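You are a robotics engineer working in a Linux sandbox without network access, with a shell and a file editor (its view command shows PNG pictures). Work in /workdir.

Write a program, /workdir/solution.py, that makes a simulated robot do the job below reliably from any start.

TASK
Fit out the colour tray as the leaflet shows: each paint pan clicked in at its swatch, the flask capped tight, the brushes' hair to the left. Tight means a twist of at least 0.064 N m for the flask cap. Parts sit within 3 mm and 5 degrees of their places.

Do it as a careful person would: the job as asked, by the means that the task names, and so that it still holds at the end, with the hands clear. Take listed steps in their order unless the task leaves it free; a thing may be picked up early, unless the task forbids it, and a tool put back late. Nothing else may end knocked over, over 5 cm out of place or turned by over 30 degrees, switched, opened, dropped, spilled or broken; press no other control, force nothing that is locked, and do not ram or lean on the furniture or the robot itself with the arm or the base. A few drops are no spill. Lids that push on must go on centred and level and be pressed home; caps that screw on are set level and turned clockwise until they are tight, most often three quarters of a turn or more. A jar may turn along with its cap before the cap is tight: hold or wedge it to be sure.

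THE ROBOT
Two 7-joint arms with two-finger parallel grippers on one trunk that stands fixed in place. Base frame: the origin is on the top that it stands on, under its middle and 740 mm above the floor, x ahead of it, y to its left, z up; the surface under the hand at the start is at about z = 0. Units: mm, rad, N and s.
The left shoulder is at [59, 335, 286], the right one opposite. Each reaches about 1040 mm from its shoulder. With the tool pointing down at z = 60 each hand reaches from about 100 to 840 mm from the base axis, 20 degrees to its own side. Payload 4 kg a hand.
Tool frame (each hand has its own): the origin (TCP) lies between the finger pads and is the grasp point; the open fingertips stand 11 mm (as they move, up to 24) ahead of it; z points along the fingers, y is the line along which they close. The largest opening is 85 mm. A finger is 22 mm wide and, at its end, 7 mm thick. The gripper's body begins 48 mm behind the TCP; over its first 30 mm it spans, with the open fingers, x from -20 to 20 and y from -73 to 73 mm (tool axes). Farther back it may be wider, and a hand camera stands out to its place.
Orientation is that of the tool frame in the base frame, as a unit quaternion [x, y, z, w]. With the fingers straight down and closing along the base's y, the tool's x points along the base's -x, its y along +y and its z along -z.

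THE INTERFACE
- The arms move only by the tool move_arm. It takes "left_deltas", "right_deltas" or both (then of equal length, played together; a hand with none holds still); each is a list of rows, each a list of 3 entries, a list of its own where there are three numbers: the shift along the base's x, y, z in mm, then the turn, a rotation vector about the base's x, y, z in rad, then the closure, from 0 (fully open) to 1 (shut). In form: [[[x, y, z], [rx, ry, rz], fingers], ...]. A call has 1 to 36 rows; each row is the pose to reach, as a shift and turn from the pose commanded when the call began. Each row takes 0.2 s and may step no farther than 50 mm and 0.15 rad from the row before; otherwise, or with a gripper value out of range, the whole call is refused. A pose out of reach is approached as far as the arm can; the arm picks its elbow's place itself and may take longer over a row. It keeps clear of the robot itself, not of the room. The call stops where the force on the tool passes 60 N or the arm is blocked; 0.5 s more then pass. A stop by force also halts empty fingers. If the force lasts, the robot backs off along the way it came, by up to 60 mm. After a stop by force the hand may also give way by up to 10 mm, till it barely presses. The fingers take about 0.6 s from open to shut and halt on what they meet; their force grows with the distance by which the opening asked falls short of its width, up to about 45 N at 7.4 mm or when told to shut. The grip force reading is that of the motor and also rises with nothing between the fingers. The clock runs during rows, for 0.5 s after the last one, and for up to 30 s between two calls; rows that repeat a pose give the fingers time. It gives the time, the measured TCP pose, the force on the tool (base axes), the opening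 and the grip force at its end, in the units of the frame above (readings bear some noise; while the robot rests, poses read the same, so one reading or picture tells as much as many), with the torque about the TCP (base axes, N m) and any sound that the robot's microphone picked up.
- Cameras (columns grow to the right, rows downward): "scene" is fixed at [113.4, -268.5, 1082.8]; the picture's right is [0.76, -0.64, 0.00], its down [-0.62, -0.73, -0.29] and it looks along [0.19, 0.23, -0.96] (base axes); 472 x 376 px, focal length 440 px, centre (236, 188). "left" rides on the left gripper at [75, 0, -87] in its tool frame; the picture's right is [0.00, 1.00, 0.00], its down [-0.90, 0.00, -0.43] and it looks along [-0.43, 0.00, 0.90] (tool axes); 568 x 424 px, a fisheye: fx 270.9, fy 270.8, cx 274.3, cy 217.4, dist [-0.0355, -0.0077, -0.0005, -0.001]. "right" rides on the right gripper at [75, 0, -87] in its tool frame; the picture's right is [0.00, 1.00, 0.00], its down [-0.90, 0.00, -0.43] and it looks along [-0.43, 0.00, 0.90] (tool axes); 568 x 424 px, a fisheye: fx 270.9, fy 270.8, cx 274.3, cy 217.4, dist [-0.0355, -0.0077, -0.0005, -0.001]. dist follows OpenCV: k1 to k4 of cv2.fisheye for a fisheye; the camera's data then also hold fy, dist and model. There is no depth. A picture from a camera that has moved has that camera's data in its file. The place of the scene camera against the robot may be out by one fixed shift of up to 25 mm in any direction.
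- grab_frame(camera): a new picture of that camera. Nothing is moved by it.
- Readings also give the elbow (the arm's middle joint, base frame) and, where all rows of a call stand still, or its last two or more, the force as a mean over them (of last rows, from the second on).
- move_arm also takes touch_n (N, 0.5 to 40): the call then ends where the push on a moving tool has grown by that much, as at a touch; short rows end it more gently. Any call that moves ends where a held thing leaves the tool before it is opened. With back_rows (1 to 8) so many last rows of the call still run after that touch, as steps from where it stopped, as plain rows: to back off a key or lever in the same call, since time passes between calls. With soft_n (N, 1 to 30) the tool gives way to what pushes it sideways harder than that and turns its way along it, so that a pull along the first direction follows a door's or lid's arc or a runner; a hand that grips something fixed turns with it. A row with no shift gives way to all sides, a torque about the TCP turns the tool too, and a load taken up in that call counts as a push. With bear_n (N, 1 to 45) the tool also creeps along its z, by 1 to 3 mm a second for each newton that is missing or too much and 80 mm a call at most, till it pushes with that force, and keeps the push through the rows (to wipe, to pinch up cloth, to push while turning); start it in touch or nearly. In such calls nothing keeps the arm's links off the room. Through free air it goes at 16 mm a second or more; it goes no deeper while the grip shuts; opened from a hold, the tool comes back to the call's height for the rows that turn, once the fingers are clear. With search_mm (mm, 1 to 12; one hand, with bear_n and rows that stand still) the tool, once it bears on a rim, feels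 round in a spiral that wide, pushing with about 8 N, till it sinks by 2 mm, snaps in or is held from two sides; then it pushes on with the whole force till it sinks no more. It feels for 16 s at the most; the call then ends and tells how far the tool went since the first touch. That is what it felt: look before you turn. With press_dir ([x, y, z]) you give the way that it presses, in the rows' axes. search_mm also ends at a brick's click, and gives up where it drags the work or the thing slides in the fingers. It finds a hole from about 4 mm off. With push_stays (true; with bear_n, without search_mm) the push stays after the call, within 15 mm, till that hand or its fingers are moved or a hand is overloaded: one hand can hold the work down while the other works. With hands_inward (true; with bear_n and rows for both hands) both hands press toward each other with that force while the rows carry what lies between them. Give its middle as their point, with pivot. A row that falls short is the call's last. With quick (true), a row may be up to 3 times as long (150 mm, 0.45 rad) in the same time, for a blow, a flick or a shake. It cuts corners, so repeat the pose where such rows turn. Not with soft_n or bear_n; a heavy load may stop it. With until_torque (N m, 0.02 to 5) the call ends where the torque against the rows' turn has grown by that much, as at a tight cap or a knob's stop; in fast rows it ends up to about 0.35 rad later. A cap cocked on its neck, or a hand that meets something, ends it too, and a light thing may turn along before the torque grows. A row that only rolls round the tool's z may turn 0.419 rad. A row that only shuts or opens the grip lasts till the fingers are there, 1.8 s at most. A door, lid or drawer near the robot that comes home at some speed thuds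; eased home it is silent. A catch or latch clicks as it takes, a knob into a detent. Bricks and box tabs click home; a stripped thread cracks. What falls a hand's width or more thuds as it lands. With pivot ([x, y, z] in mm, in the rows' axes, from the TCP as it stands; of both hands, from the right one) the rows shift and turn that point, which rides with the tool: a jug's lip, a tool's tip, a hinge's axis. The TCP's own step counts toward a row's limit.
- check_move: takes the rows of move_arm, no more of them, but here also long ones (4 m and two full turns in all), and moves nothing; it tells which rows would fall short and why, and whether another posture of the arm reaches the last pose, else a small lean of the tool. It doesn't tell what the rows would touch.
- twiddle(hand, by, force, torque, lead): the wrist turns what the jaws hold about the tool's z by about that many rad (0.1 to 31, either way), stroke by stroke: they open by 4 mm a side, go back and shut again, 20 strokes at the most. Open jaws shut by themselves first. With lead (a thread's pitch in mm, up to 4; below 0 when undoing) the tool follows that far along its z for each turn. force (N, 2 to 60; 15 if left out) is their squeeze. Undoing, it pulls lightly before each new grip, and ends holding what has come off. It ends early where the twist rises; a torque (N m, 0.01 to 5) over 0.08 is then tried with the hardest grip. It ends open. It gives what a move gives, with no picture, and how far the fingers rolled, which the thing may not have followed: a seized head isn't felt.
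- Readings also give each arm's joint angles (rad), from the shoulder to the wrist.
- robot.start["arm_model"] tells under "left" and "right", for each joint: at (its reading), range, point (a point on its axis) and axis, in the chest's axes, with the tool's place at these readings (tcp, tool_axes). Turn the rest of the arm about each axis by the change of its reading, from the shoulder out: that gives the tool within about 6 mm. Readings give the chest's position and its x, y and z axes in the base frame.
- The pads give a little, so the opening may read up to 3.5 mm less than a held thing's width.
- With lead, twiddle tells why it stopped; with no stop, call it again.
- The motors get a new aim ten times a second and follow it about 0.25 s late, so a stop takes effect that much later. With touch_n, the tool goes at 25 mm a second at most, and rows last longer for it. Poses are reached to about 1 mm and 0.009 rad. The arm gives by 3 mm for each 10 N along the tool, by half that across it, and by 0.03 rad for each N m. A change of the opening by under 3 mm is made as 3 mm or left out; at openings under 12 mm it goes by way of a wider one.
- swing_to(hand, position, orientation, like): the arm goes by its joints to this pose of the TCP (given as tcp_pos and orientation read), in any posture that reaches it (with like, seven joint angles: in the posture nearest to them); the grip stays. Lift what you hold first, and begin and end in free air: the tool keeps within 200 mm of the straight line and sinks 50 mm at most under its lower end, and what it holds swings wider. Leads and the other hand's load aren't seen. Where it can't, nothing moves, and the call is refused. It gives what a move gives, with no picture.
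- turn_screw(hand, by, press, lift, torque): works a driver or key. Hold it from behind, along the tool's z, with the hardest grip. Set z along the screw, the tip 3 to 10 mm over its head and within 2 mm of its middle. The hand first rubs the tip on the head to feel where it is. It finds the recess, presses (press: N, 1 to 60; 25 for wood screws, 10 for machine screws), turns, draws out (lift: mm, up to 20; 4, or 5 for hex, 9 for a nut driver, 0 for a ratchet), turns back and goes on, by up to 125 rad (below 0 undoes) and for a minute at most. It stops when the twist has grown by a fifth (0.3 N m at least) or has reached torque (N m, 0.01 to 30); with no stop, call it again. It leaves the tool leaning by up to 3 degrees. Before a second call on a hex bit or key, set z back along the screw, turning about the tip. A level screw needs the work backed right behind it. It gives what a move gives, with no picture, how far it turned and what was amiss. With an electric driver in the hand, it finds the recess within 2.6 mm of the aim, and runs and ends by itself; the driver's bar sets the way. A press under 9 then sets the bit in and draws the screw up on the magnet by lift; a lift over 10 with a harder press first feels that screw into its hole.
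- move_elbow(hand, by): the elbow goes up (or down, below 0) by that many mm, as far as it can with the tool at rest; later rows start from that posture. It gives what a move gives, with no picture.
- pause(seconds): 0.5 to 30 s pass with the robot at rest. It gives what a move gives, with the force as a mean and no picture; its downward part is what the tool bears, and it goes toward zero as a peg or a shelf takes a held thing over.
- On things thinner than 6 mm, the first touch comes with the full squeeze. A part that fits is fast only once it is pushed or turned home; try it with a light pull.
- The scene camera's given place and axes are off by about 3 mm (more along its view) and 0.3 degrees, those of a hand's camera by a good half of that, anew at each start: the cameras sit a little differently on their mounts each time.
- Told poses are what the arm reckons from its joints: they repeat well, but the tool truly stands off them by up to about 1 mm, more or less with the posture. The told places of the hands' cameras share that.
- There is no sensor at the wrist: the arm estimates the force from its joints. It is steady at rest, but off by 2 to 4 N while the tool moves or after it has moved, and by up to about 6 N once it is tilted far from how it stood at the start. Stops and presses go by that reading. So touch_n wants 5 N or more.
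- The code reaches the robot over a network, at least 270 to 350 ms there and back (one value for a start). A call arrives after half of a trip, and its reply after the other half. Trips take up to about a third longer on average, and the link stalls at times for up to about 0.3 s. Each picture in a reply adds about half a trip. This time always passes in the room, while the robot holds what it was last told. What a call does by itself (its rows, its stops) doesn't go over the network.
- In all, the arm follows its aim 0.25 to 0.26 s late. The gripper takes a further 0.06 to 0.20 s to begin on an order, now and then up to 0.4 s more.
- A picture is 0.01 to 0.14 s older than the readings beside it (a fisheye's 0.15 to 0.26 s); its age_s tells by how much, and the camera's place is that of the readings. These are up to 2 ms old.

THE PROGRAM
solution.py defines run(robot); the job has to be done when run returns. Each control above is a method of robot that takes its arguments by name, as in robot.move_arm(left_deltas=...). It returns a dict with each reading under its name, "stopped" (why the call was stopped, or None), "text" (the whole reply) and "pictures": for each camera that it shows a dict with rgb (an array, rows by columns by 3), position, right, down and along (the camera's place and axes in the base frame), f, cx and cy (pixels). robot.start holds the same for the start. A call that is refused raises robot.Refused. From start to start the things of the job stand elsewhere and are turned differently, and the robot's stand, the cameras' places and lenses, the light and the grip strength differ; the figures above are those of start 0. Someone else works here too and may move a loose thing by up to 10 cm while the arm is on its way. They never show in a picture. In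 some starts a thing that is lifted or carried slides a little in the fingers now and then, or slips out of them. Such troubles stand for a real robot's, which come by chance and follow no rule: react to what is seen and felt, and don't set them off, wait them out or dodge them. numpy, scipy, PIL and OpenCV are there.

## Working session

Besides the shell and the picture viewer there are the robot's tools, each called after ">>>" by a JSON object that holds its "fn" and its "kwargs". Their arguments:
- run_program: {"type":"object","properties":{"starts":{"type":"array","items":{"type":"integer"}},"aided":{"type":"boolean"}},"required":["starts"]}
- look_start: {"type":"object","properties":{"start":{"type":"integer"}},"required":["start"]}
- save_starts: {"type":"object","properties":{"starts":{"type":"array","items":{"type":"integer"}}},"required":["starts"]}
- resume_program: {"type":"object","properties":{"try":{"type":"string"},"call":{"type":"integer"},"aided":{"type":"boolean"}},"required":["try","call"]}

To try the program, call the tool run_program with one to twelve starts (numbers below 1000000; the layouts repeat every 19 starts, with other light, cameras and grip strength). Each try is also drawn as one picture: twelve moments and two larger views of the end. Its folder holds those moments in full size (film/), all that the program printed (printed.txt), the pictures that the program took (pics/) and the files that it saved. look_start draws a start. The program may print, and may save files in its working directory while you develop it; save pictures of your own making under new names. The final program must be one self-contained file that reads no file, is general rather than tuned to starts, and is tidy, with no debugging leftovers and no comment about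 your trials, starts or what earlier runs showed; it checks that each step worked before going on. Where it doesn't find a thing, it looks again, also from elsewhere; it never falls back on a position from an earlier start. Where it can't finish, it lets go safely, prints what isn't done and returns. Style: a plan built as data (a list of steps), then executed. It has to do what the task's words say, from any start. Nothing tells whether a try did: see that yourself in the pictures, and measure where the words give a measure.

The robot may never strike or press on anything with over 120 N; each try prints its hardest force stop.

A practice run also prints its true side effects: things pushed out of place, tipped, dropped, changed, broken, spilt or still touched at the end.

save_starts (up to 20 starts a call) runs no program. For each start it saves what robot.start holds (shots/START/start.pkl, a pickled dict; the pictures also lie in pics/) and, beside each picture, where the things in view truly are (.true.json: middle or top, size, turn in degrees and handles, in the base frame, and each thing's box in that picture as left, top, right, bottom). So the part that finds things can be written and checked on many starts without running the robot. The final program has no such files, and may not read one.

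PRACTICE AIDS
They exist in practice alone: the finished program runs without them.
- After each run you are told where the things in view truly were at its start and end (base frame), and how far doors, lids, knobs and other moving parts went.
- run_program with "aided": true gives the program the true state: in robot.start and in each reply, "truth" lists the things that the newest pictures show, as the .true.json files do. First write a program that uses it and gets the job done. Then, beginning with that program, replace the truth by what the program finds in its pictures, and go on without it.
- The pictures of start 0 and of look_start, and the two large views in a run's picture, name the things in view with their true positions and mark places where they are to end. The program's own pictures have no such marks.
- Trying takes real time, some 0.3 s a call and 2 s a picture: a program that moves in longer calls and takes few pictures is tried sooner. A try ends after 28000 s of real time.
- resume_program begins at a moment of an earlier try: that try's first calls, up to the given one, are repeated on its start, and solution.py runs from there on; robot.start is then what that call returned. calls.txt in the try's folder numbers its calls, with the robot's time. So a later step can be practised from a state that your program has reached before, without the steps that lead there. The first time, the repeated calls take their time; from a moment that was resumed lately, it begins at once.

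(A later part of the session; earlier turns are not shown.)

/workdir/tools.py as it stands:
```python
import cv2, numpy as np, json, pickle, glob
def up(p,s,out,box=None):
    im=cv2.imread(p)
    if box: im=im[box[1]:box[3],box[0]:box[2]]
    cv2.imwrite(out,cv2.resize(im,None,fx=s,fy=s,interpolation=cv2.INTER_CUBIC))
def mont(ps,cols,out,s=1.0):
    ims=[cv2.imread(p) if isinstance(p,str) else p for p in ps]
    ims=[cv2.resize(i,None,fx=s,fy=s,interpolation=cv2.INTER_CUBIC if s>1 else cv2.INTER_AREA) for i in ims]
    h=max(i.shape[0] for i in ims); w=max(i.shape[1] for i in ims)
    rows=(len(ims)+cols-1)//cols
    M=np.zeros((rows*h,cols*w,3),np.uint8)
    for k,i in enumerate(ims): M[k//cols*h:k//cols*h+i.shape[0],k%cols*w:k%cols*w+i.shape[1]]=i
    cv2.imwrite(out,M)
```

View /workdir/v/a.png

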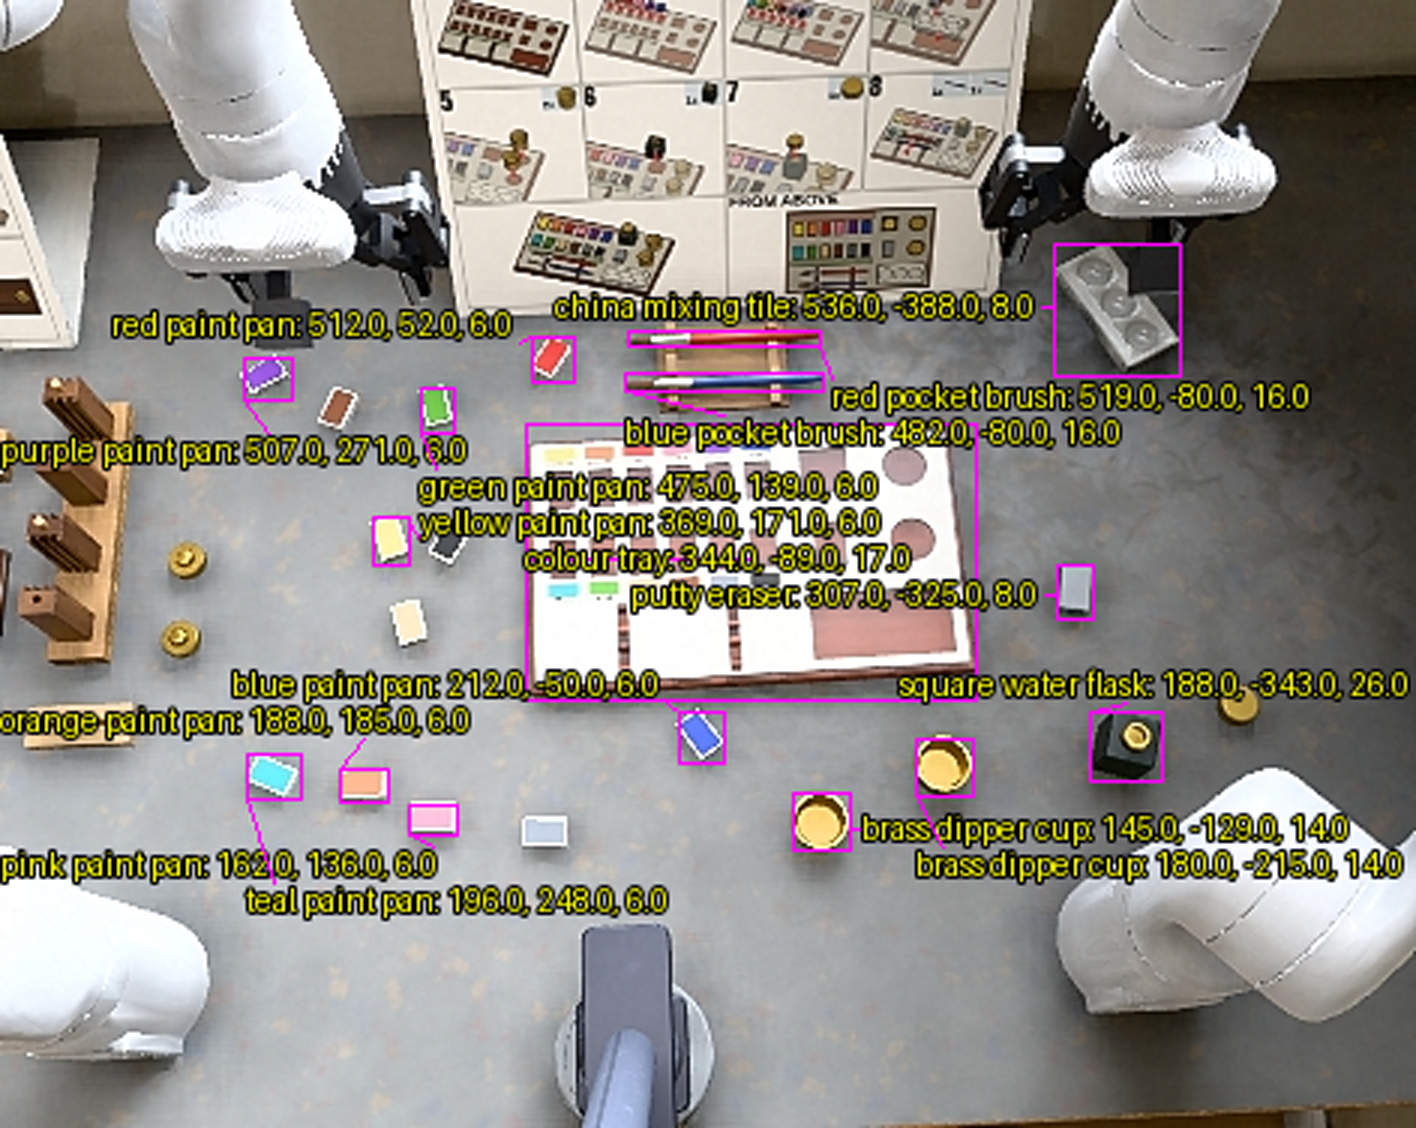

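View /workdir/v/b.png

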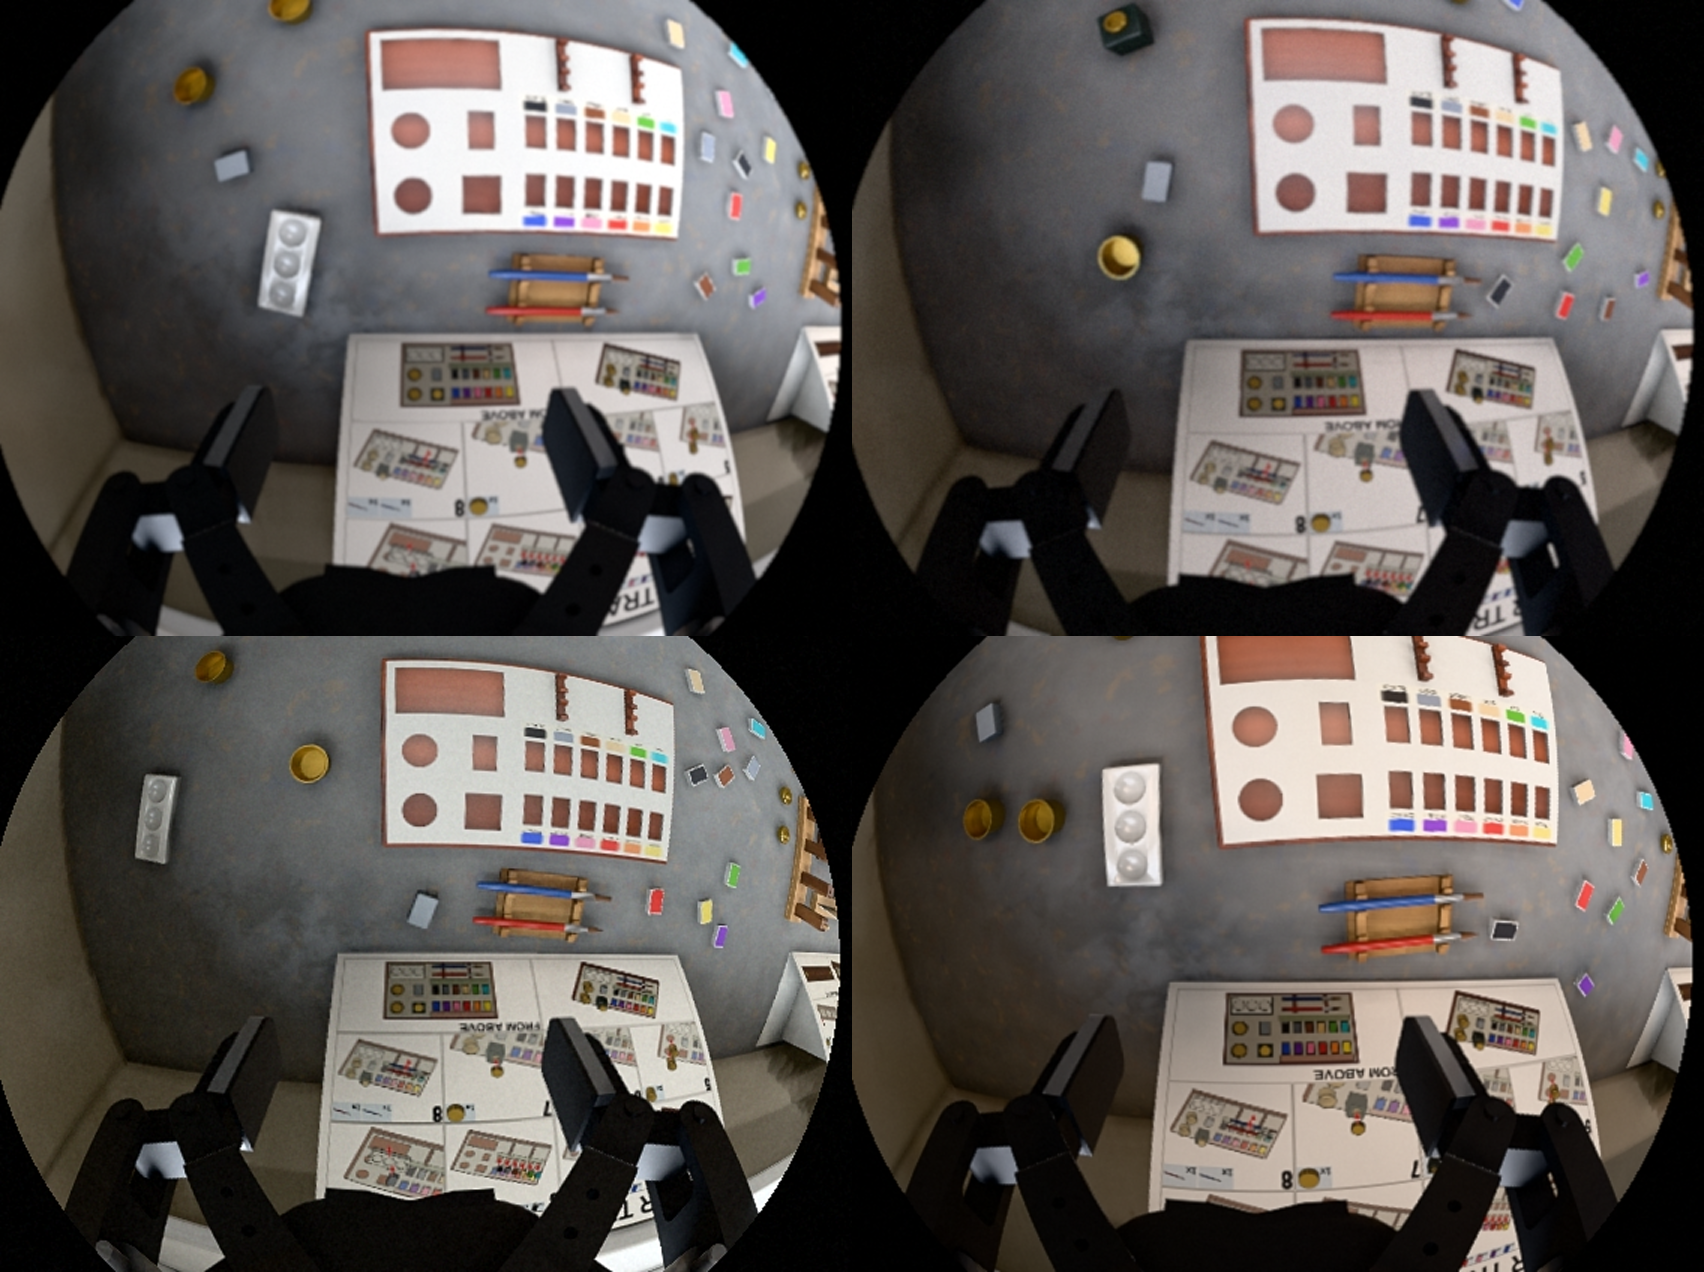

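```bash
cd /workdir; mkdir -p dev; cat > dev/base0.py <<'E'
import numpy as np, cv2, pickle, math
from scipy.spatial.transform import Rotation as Rot

DOWN = Rot.from_quat([0, 1, 0, 0])
def ori(yaw=0.0, pitch=0.0):
    return Rot.from_euler('z', yaw, degrees=True) * Rot.from_euler('y', -pitch, degrees=True) * DOWN

class Arm:
    def __init__(s, robot, side):
        s.robot, s.side = robot, side
        s.take(robot.start); s.cp, s.cr = s.p.copy(), s.r
        s.grip = 0.0
    def take(s, r):
        s.last = r
        s.p = np.array(r[s.side + '_tcp_pos'], float); s.r = Rot.from_quat(r[s.side + '_orientation'])
    def go(s, p=None, r=None, grip=None, step=45, turn=0.14, hold=0, **kw):
        p = s.cp if p is None else np.array(p, float); r = s.cr if r is None else r
        g = s.grip if grip is None else grip
        d = p - s.cp; rv = (r * s.cr.inv()).as_rotvec()
        n = max(1, int(math.ceil(max(np.linalg.norm(d) / step, np.linalg.norm(rv) / turn))))
        rows = [[list(d * k / n), list(rv * k / n), g] for k in range(1, n + 1)]
        rows += [rows[-1]] * hold
        res = s.robot.move_arm(**{s.side + '_deltas': rows}, **kw)
        s.take(res); s.grip = g
        if res['stopped']:
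            s.cp, s.cr = s.p.copy(), s.r
        else:
            s.cp, s.cr = p, r
        print(s.side, 'go', np.round(p, 1), '->', s.p, 'w', res[s.side + '_gripper_width'], 'F', res[s.side + '_force'], res['stopped'], list(res.get('pictures', {}).keys()))
        return res
    def look(s):
        return s.robot.grab_frame(camera=s.side)
E
cat > dev/e1.py <<'E'
def run(robot):
    R = Arm(robot, 'right'); L = Arm(robot, 'left')
    r = L.go([400, 330, 300], ori())
    print(r['text']); print(r.keys())
    r = R.go([470, -80, 250], ori(0, 35))
    r = R.look(); print(r['text']); print(r.keys())
    for y in (-190, -80, 30):
        for x, z in ((610, 290), (565, 200), (540, 130)):
            R.go([x, y, z], ori(0, 55)); R.look()
    R.go([450, -80, 200], ori(0, 0))
    for p in ([450,-80,120],[400,-20,80],[330,-20,80],[330,-170,80],[430,-170,80],[540,-80,90]):
        R.go(p, ori(0, 0)); R.look()
    R.go([330,-20,100], ori(90, 0))
    R.go([290,-20,60], ori(90, 20)); R.look()
    R.go([330,-20,150], ori(0, 0))
    R.go([230,-343,120], ori(0,0)); R.look()
    R.go([230,-400,90], ori(0,0)); R.look()
E
cat dev/base0.py dev/e1.py > solution.py
```

```text
(no output)
```

>>> {"fn": "run_program", "kwargs": {"starts": [18]}}

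```text
start 18: the program ran to its end; ended at 54 s after 42 calls; force stops 0; side effects: none; picture: runs/003_start18/film.png
truly, at the start (base frame, mm): colour tray middle [344.0, -89.0, 17.0], turned -89.0 degrees; square water flask middle [188.0, -343.0, 26.0], turned 73.0 degrees; brass dipper cup middle [145.0, -129.0, 14.0], turned 77.0 degrees; brass dipper cup middle [180.0, -215.0, 14.0], turned -119.0 degrees; putty eraser middle [307.0, -325.0, 8.0], turned 79.0 degrees; china mixing tile middle [536.0, -388.0, 8.0], turned 26.0 degrees; red pocket brush middle [519.0, -80.0, 16.0], turned -90.0 degrees; blue pocket brush middle [482.0, -80.0, 16.0], turned -90.0 degrees; yellow paint pan middle [369.0, 171.0, 6.0], turned -73.0 degrees; orange paint pan middle [188.0, 185.0, 6.0], turned 0.0 degrees; red paint pan middle [512.0, 52.0, 6.0], turned -122.0 degrees; pink paint pan middle [162.0, 136.0, 6.0], turned -3.0 degrees; purple paint pan middle [507.0, 271.0, 6.0], turned -149.0 degrees; blue paint pan middle [212.0, -50.0, 6.0], turned -56.0 degrees; teal paint pan middle [196.0, 248.0, 6.0], turned 154.0 degrees; green paint pan middle [475.0, 139.0, 6.0], turned -77.0 degrees
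truly, at the end (base frame, mm): colour tray middle [359.0, -136.0, 17.0], turned -90.0 degrees; square water flask middle [188.0, -343.0, 26.0], turned 73.0 degrees; brass dipper cup middle [145.0, -129.0, 14.0], turned 77.0 degrees; brass dipper cup middle [180.0, -215.0, 14.0], turned -119.0 degrees; putty eraser middle [307.0, -325.0, 8.0], turned 79.0 degrees; china mixing tile middle [536.0, -388.0, 8.0], turned 26.0 degrees; red pocket brush middle [519.0, -80.0, 16.0], turned -90.0 degrees; blue pocket brush middle [482.0, -80.0, 16.0], turned -90.0 degrees; yellow paint pan middle [369.0, 171.0, 6.0], turned -73.0 degrees; orange paint pan middle [188.0, 185.0, 6.0], turned 0.0 degrees; red paint pan middle [512.0, 52.0, 6.0], turned -122.0 degrees; pink paint pan middle [162.0, 136.0, 6.0], turned -3.0 degrees; purple paint pan middle [507.0, 271.0, 6.0], turned -149.0 degrees; blue paint pan middle [212.0, -50.0, 6.0], turned -56.0 degrees; teal paint pan middle [196.0, 248.0, 6.0], turned 154.0 degrees; green paint pan middle [475.0, 139.0, 6.0], turned -77.0 degrees
ts allow a turn about the tool's z of: [0.0, -6.109]
chest position: [0.0, -0.0, 285.9]
chest axes: [[1.0, 0.0, 0.0], [0.0, 1.0, 0.0], [0.0, 0.0, 1.0]]
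dict_keys(['stopped', 'text', 'time_s', 'left_tcp_pos', 'left_orientation', 'left_force', 'left_moment', 'left_gripper_width', 'left_grasp_force', 'left_joint angles', 'left_elbow', 'right_tcp_pos', 'right_orientation', 'right_force', 'right_moment', 'right_gripper_width', 'right_grasp_force', 'right_joint angles', 'right_elbow', "left joints allow a turn about the tool's z of", 'chest position', 'chest axes', 'pictures'])
right go [470. -80. 250.] -> [469.4 -80.1 250.3] w 85.2 F [2.5, 0.8, -0.6] None []
taken
dict_keys(['stopped', 'text', 'taken', 'pictures'])
right go [ 610. -190.  290.] -> [ 609.3 -190.2  290.2] w 85.2 F [1.9, 1.0, -0.5] None []
right go [ 565. -190.  200.] -> [ 564.7 -189.8  200.3] w 85.2 F [2.0, 0.3, -0.9] None []
right go [ 540. -190.  130.] -> [ 539.8 -189.8  130.1] w 85.2 F [2.5, 1.5, -0.2] None []
right go [610. -80. 290.] -> [610.  -80.1 290.2] w 85.2 F [2.3, 1.0, -0.6] None []
right go [565. -80. 200.] -> [564.9 -80.6 199.9] w 85.2 F [2.9, 1.1, -2.0] None []
right go [540. -80. 130.] -> [539.4 -80.3 129.9] w 85.2 F [2.3, 1.1, -0.6] None []
right go [610.  30. 290.] -> [609.9  30.6 290.1] w 85.2 F [1.0, 0.7, -1.7] None []
right go [565.  30. 200.] -> [564.7  29.5 199.7] w 85.2 F [2.6, 1.2, 0.9] None []
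right go [540.  30. 130.] -> [539.9  29.8 130.1] w 85.2 F [3.0, 2.2, -1.3] None []
right go [450. -80. 200.] -> [449.7 -80.4 200. ] w 85.2 F [0.9, 2.1, -0.4] None []
right go [450. -80. 120.] -> [449.7 -79.5 119.8] w 85.2 F [1.9, 0.9, 0.0] None []
right go [400. -20.  80.] -> [399.3 -20.6  79.5] w 85.2 F [2.3, -0.9, -0.3] None []
right go [330. -20.  80.] -> [330.1 -20.7  80.1] w 85.2 F [1.2, 1.4, -0.9] None []
right go [ 330. -170.   80.] -> [ 329.5 -170.1   80. ] w 85.2 F [1.1, 1.1, 0.4] None []
right go [ 430. -170.   80.] -> [ 429.7 -170.2   79.5] w 85.2 F [0.3, 0.4, -0.1] None []
right go [540. -80.  90.] -> [539.2 -80.4  89.2] w 85.2 F [0.5, 1.0, 0.0] None []
right go [330. -20. 100.] -> [329.5 -20.2 100.1] w 85.2 F [1.8, 1.4, 0.0] None []
right go [290. -20.  60.] -> [289.9 -20.8  59.9] w 85.2 F [1.6, 1.3, -0.2] None []
right go [330. -20. 150.] -> [330.1 -20.4 150. ] w 85.2 F [1.0, 0.8, 0.1] None []
right go [ 230. -343.  120.] -> [ 240.4 -312.9  123.6] w 85.2 F [-0.5, 2.3, -0.5] None []
right go [ 230. -400.   90.] -> [ 241.7 -322.2  119.7] w 85.2 F [1.0, 1.8, 0.9] None []
```

```bash
cd /workdir; ls runs/003_start18 runs/003_start18/pics | head -80; head -30 runs/003_start18/printed.txt; cat runs/003_start18/calls.txt | head -20
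```

```text
runs/003_start18:
calls.txt
film
film.png
pics
printed.txt
solution.py

runs/003_start18/pics:
000_left.json
000_left.png
000_right.json
000_right.png
000_scene.json
000_scene.png
003_right.json
003_right.png
006_right.json
006_right.png
008_right.json
008_right.png
010_right.json
010_right.png
013_right.json
013_right.png
015_right.json
015_right.png
017_right.json
017_right.png
020_right.json
020_right.png
022_right.json
022_right.png
024_right.json
024_right.png
028_right.json
028_right.png
030_right.json
030_right.png
033_right.json
033_right.png
035_right.json
035_right.png
037_right.json
037_right.png
040_right.json
040_right.png
044_right.json
044_right.png
048_right.json
048_right.png
050_right.json
050_right.png
left go [400. 330. 300.] -> [401.1 329.  300. ] w 85.2 F [-1.2, -0.1, 2.7] None []
time_s: 2.5
left_tcp_pos: [401.1, 329.0, 300.0]
left_orientation: [-0.001, 1.0, 0.0, -0.001]
left_force: [-1.2, -0.1, 2.7]
left_moment: [-0.09, -0.07, 0.01]
left_gripper_width: 85.2
left_grasp_force: 0.0
left_joint angles: [-0.555, 0.14, -0.63, 1.763, 0.086, 1.269, 3.044]
left_elbow: [103.0, 363.8, 703.0]
right_tcp_pos: [453.0, -300.4, 242.2]
right_orientation: [0.0, 1.0, -0.001, 0.0]
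right_force: [-0.1, 0.3, -0.2]
right_moment: [-0.02, -0.04, -0.03]
right_gripper_width: 85.2
right_grasp_force: 0.1
right_joint angles: [-0.785, 0.768, -1.529, 1.733, 0.778, 1.426, 2.272]
right_elbow: [254.8, -540.9, 593.1]
left joints allow a turn about the tool's z of: [0.0, -6.109]
chest position: [0.0, -0.0, 285.9]
chest axes: [[1.0, 0.0, 0.0], [0.0, 1.0, 0.0], [0.0, 0.0, 1.0]]
dict_keys(['stopped', 'text', 'time_s', 'left_tcp_pos', 'left_orientation', 'left_force', 'left_moment', 'left_gripper_width', 'left_grasp_force', 'left_joint angles', 'left_elbow', 'right_tcp_pos', 'right_orientation', 'right_force', 'right_moment', 'right_gripper_width', 'right_grasp_force', 'right_joint angles', 'right_elbow', "left joints allow a turn about the tool's z of", 'chest position', 'chest axes', 'pictures'])
right go [470. -80. 250.] -> [469.4 -80.1 250.3] w 85.2 F [2.5, 0.8, -0.6] None []
taken
dict_keys(['stopped', 'text', 'taken', 'pictures'])
right go [ 610. -190.  290.] -> [ 609.3 -190.2  290.2] w 85.2 F [1.9, 1.0, -0.5] None []
right go [ 565. -190.  200.] -> [ 564.7 -189.8  200.3] w 85.2 F [2.0, 0.3, -0.9] None []
right go [ 540. -190.  130.] -> [ 539.8 -189.8  130.1] w 85.2 F [2.5, 1.5, -0.2] None []
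right go [610. -80. 290.] -> [610.  -80.1 290.2] w 85.2 F [2.3, 1.0, -0.6] None []
right go [565. -80. 200.] -> [564.9 -80.6 199.9] w 85.2 F [2.9, 1.1, -2.0] None []
1 2.5 s move_arm
2 4.4 s move_arm
3 4.8 s grab_frame
4 7.1 s move_arm
5 7.5 s grab_frame
6 9.1 s move_arm
7 9.5 s grab_frame
8 11.1 s move_arm
9 11.4 s grab_frame
10 13.7 s move_arm
11 14.0 s grab_frame
12 15.7 s move_arm
13 16.0 s grab_frame
14 17.5 s move_arm
15 17.8 s grab_frame
16 20.0 s move_arm
17 20.3 s grab_frame
18 22.0 s move_arm
19 22.3 s grab_frame
20 23.7 s move_arm
```

View /workdir/runs/003_start18/film.png

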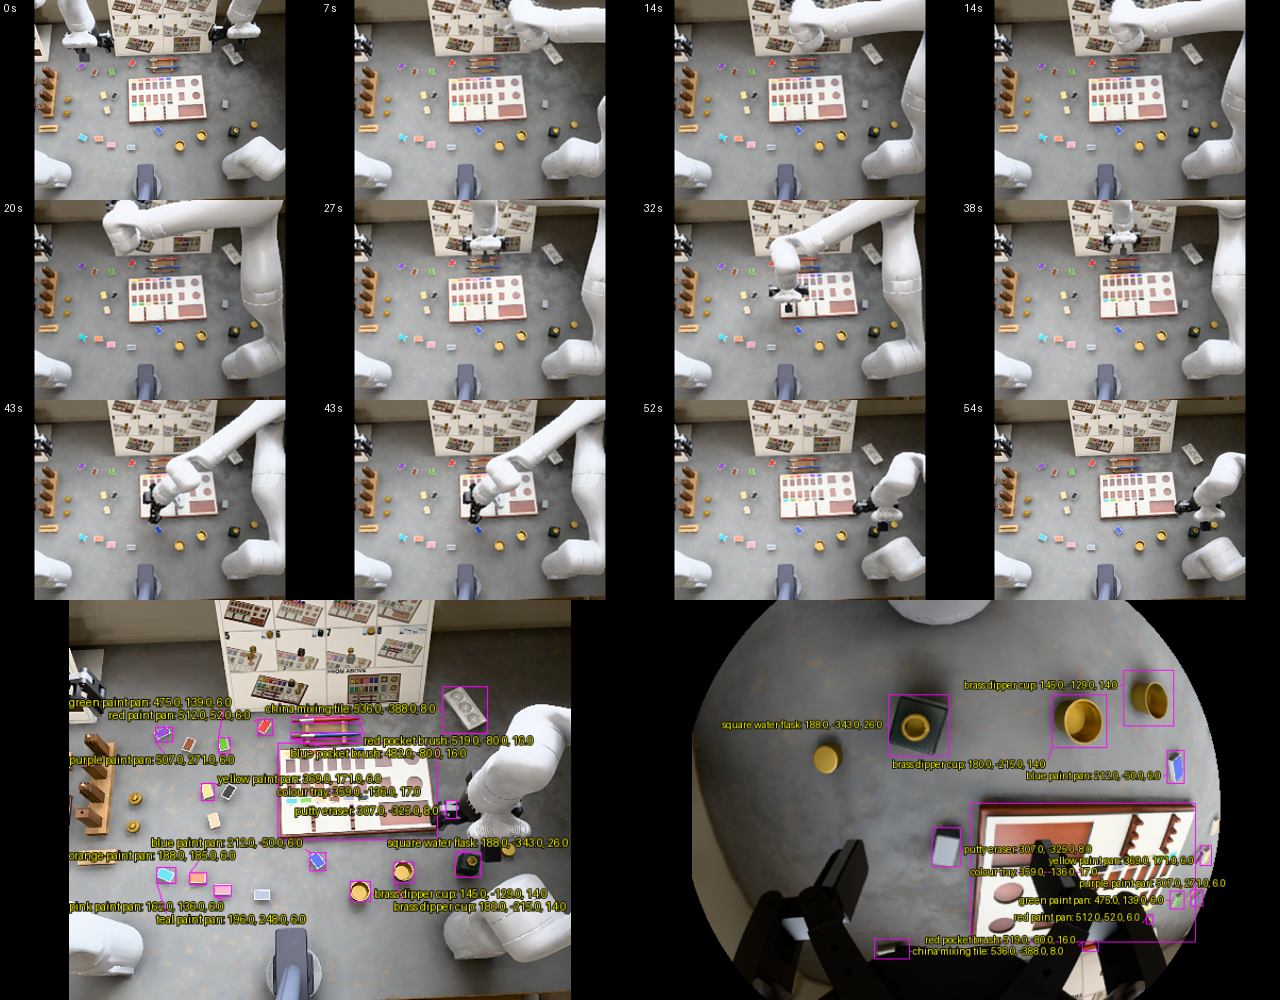

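```bash
cd /workdir; python3 -c "
from tools import *
P='runs/003_start18/pics/%03d_right.png'
def rot(i): return cv2.imread(P%i)[::-1,::-1].copy()
mont([rot(i) for i in [20,13,6,22,15,8,24,17,10]],3,'v/a.png',1.15)
"
```

```text
(no output)
```

View /workdir/v/a.png

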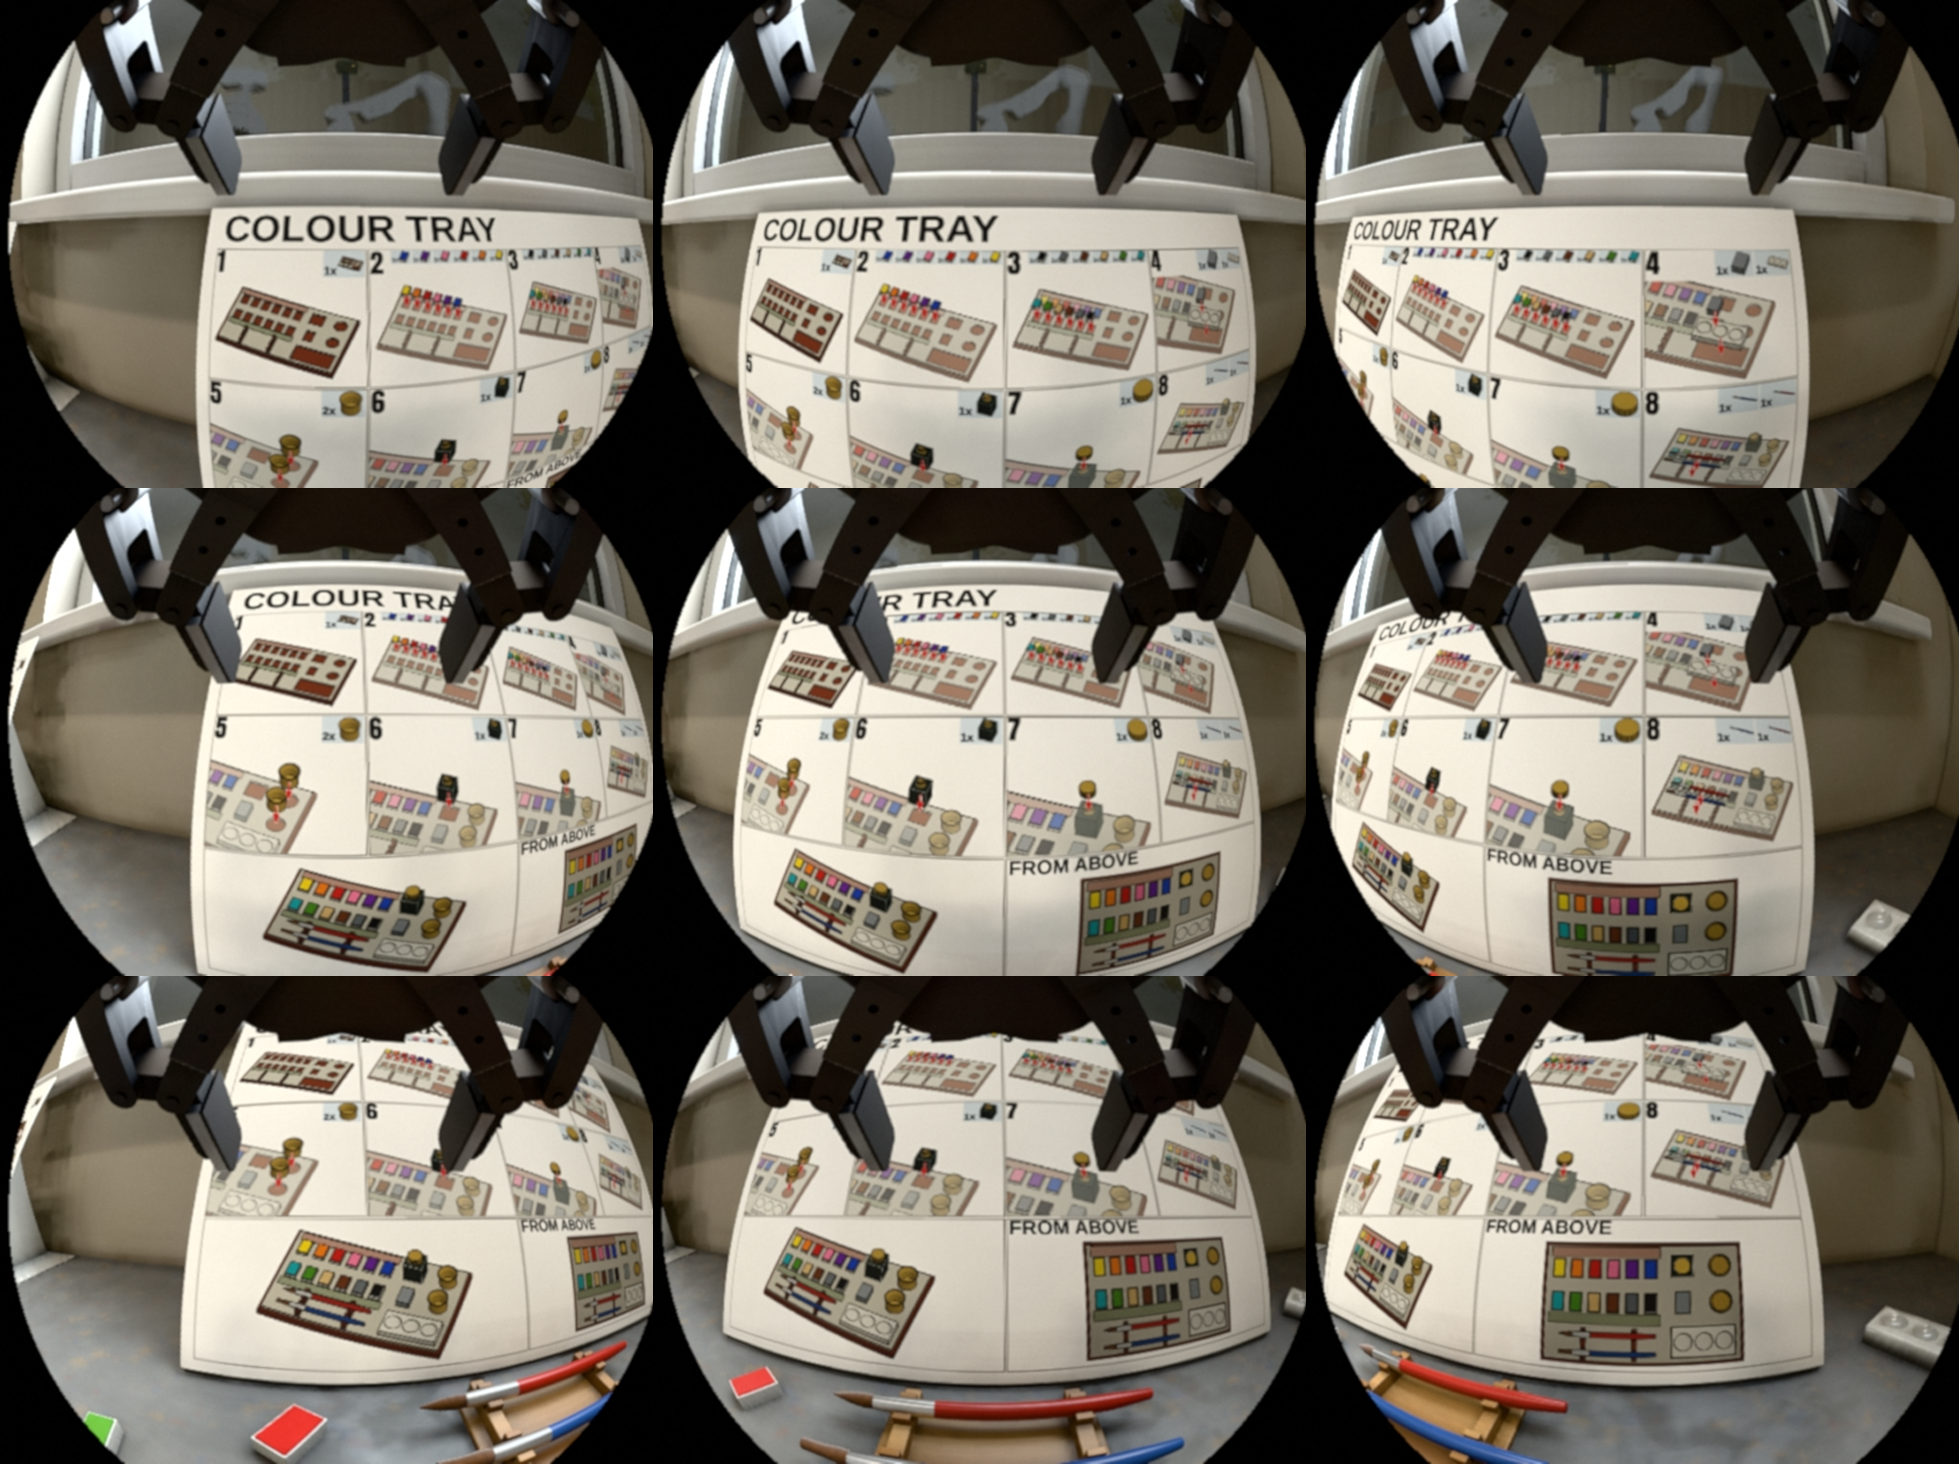

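```bash
cd /workdir; python3 -c "
from tools import *
P='runs/003_start18/pics/%03d_right.png'
def rot(i): return cv2.imread(P%i)[::-1,::-1].copy()
mont([rot(i) for i in [28,30,33,35,37,40,44,48]],3,'v/a.png',1.15)
mont([rot(10)[210:350,180:400],rot(24)[205:345,210:430],rot(8)[100:240,180:400+40],rot(6)[160:300,170:420]],2,'v/b.png',3.5)
"
```

```text
(no output)
```

View /workdir/v/a.png

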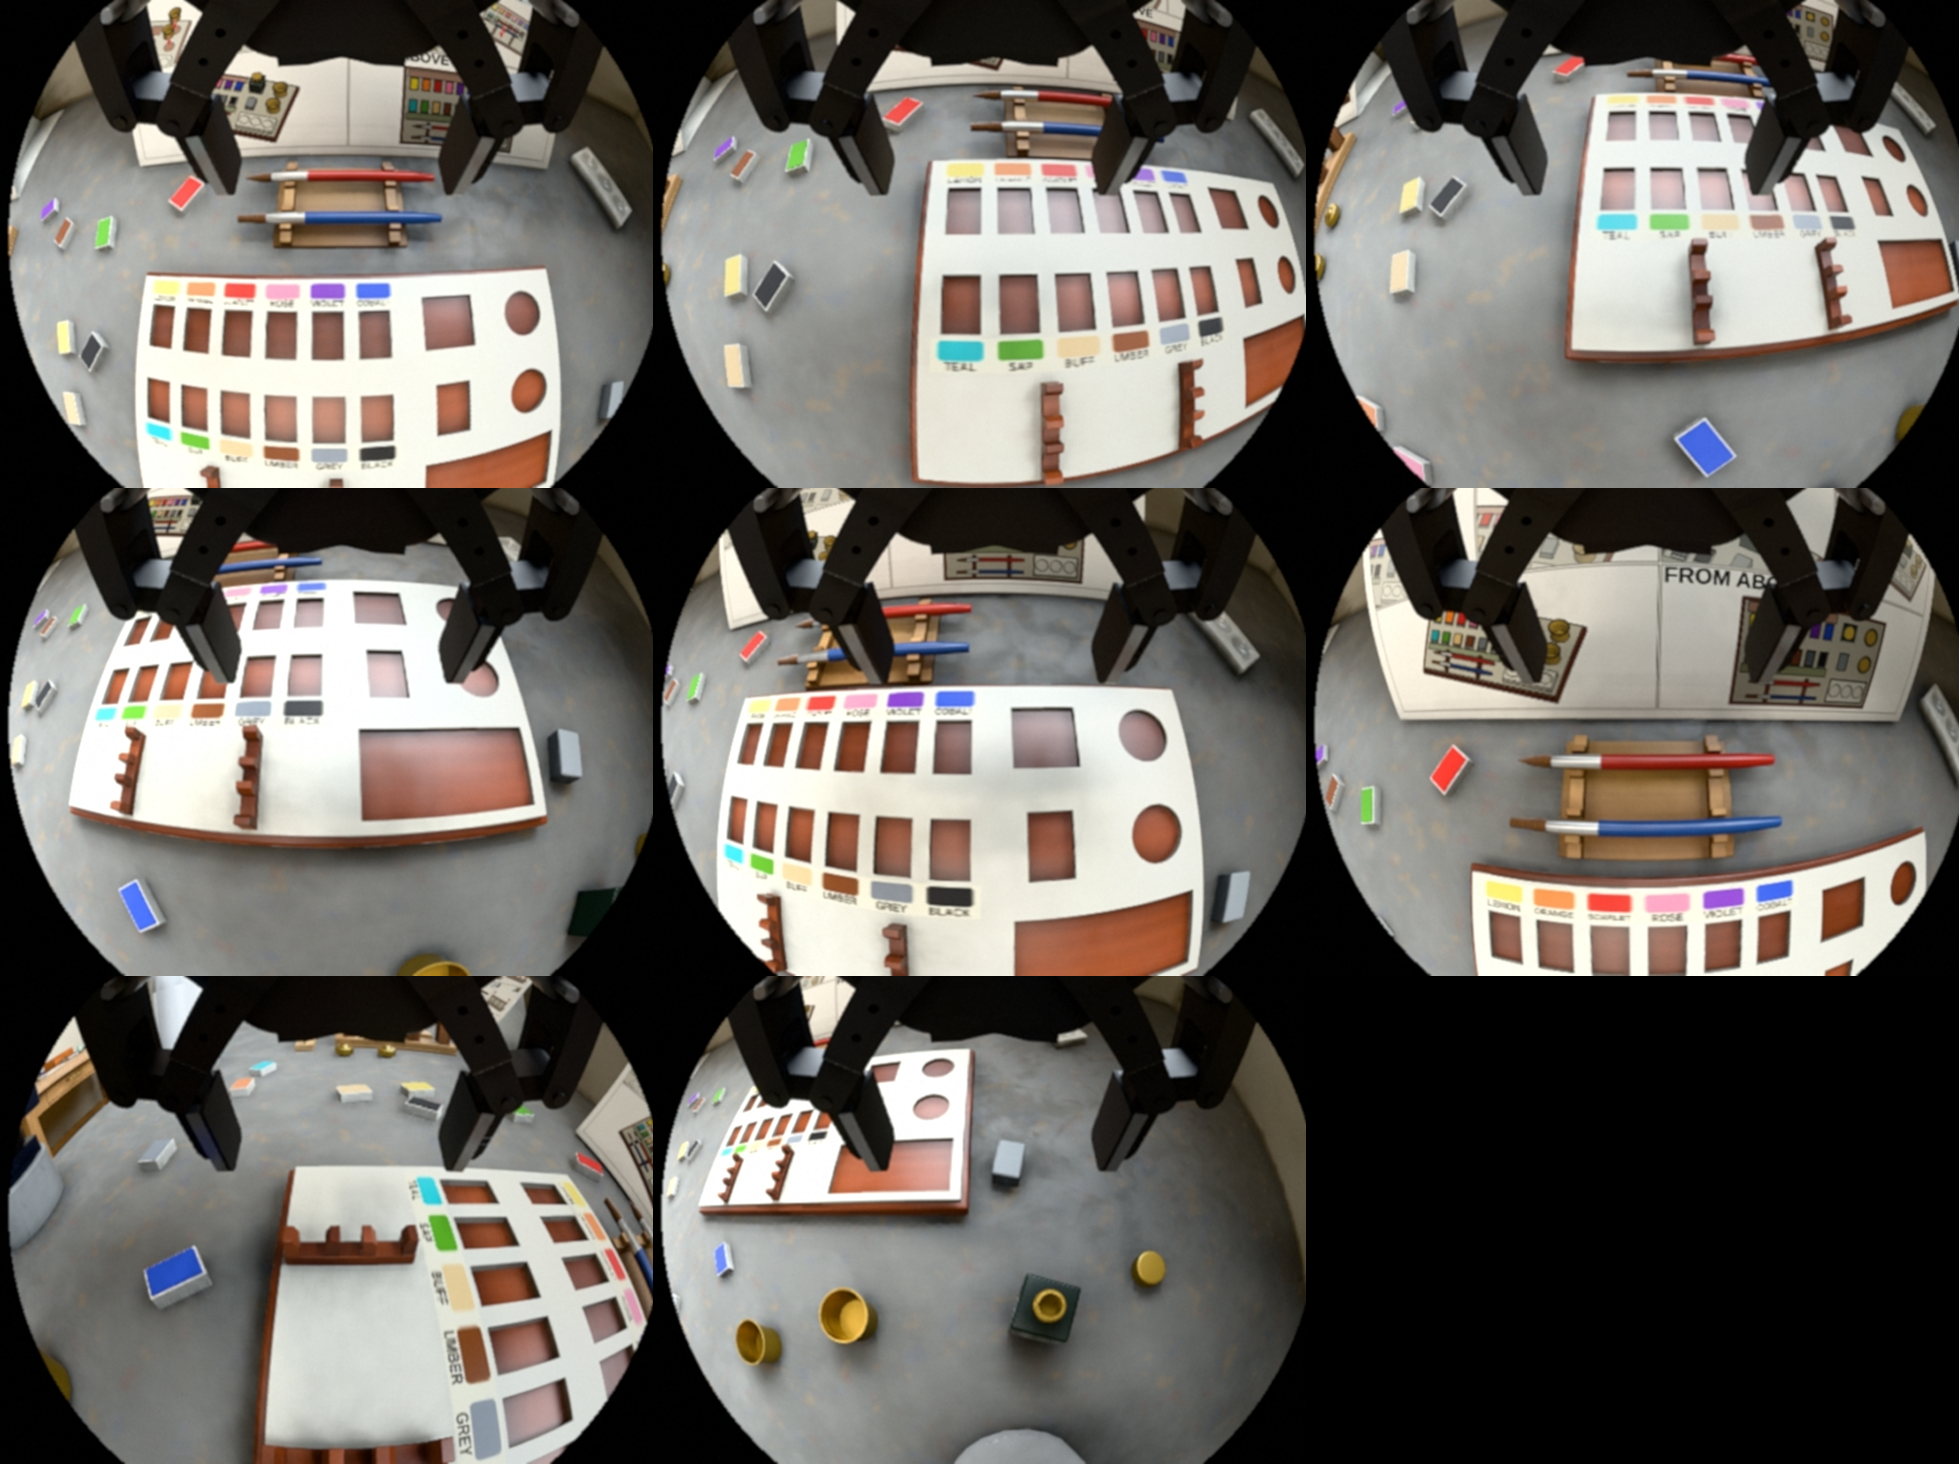

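View /workdir/v/b.png

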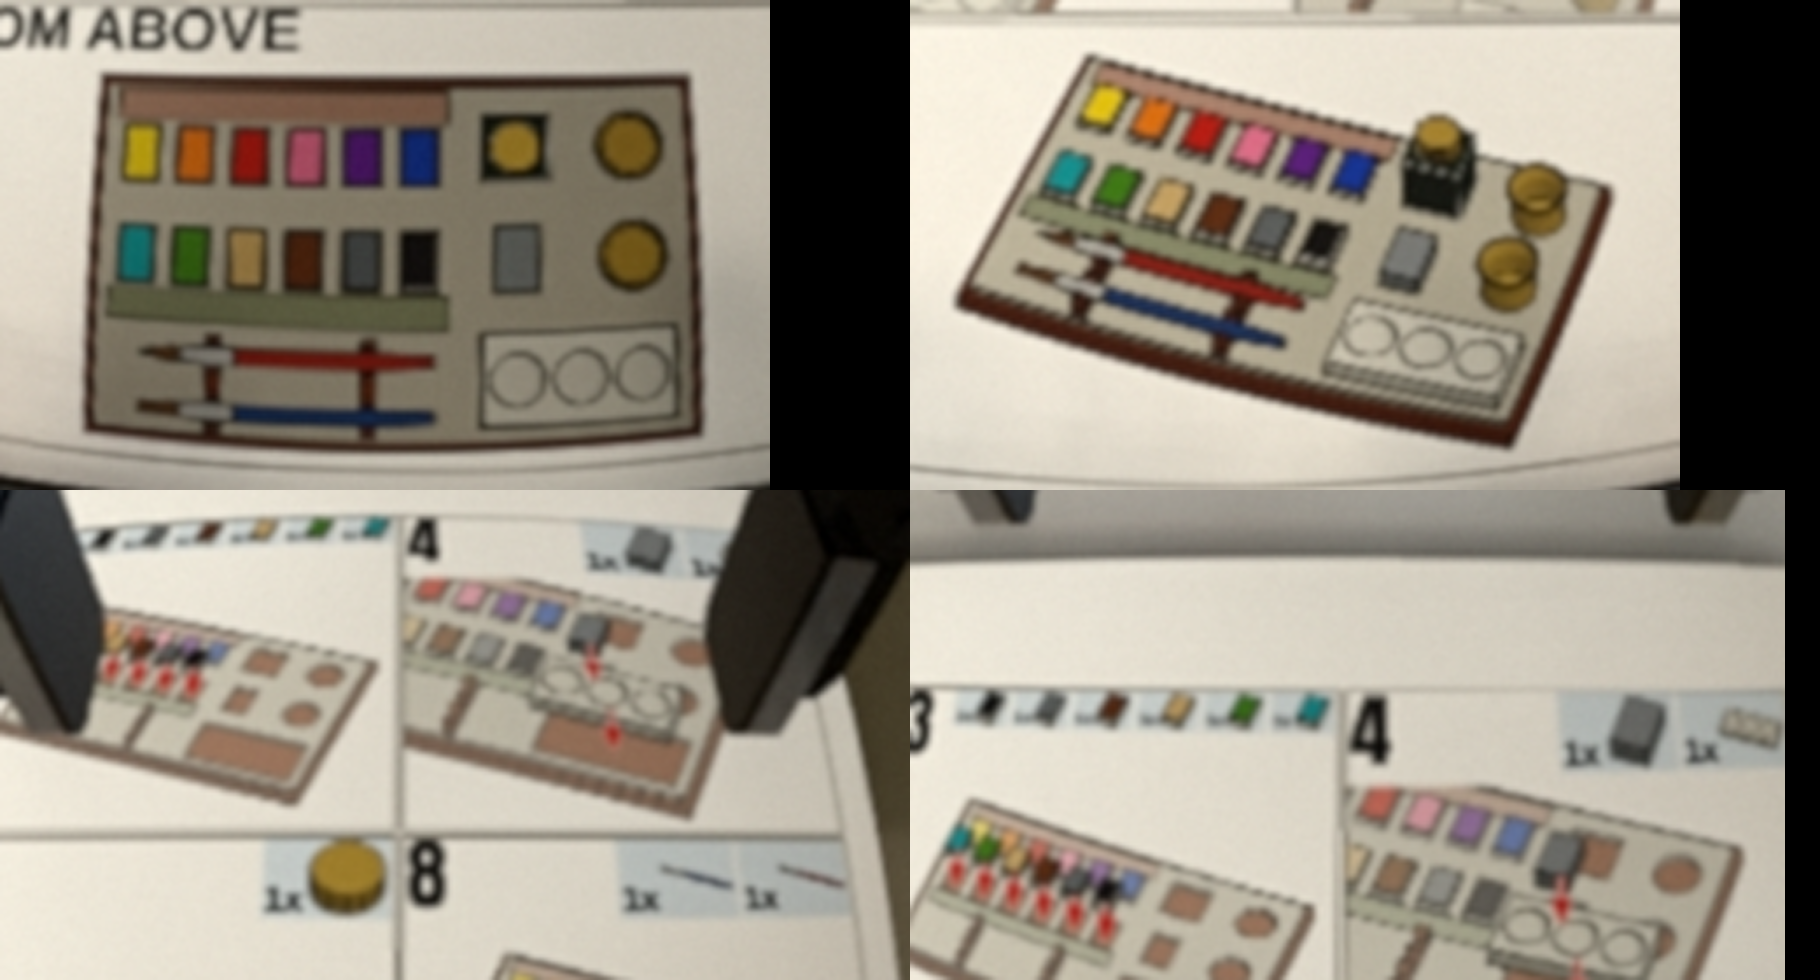

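```bash
cd /workdir; cat >> tools.py <<'E'
def loadpic(p):
    d=json.load(open(p.replace('.png','.json'))); d['rgb']=cv2.imread(p)[:,:,::-1].copy(); return d
def project(pic,P):
    R=np.array([pic['right'],pic['down'],pic['along']]); q=(np.asarray(P,float)-np.array(pic['position']))@R.T
    if 'dist' in pic:
        r=np.hypot(q[...,0],q[...,1])+1e-9; th=np.arctan2(r,q[...,2]); k=pic['dist']; t2=th*th
        td=th*(1+t2*(k[0]+t2*(k[1]+t2*(k[2]+t2*k[3]))))
        return np.stack([pic['cx']+pic['f']*td*q[...,0]/r,pic['cy']+pic['fy']*td*q[...,1]/r],-1)
    return np.stack([pic['cx']+pic['f']*q[...,0]/q[...,2],pic['cy']+pic['f']*q[...,1]/q[...,2]],-1)
def ortho(pic,c,yaw,z,w,h,s):
    a=np.radians(yaw); X,Y=np.meshgrid((np.arange(int(w*s))+.5)/s-w/2,h/2-(np.arange(int(h*s))+.5)/s)
    P=np.stack([c[0]+X*np.cos(a)-Y*np.sin(a),c[1]+X*np.sin(a)+Y*np.cos(a),np.full_like(X,z)],-1)
    uv=project(pic,P).astype(np.float32)
    return cv2.remap(pic['rgb'],uv[...,0],uv[...,1],cv2.INTER_CUBIC)
def grid(im,w,h,s,step=10):
    im=im.copy()
    for x in range(-int(w/2//step)*step,int(w/2)+1,step):
        u=int((x+w/2)*s); ov=im.copy(); cv2.line(ov,(u,0),(u,im.shape[0]),(0,160,0),1); im=cv2.addWeighted(ov,.35,im,.65,0)
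        if x%20==0: cv2.putText(im,str(x),(u-10,12),0,.4,(0,255,255),1)
    for y in range(-int(h/2//step)*step,int(h/2)+1,step):
        v=int((h/2-y)*s); ov=im.copy(); cv2.line(ov,(0,v),(im.shape[1],v),(0,160,0),1); im=cv2.addWeighted(ov,.35,im,.65,0)
        if y%20==0: cv2.putText(im,str(y),(0,v+4),0,.4,(0,255,255),1)
    return im
E
python3 -c "
from tools import *
P='runs/003_start18/pics/%03d_right.png'
ims=[]
for i in [35,37]:
    ims.append(grid(ortho(loadpic(P%i),(359,-136),-90,18,360,230,4)[:,:,::-1],360,230,4))
mont(ims,1,'v/a.png')
"
```

```text
(no output)
```

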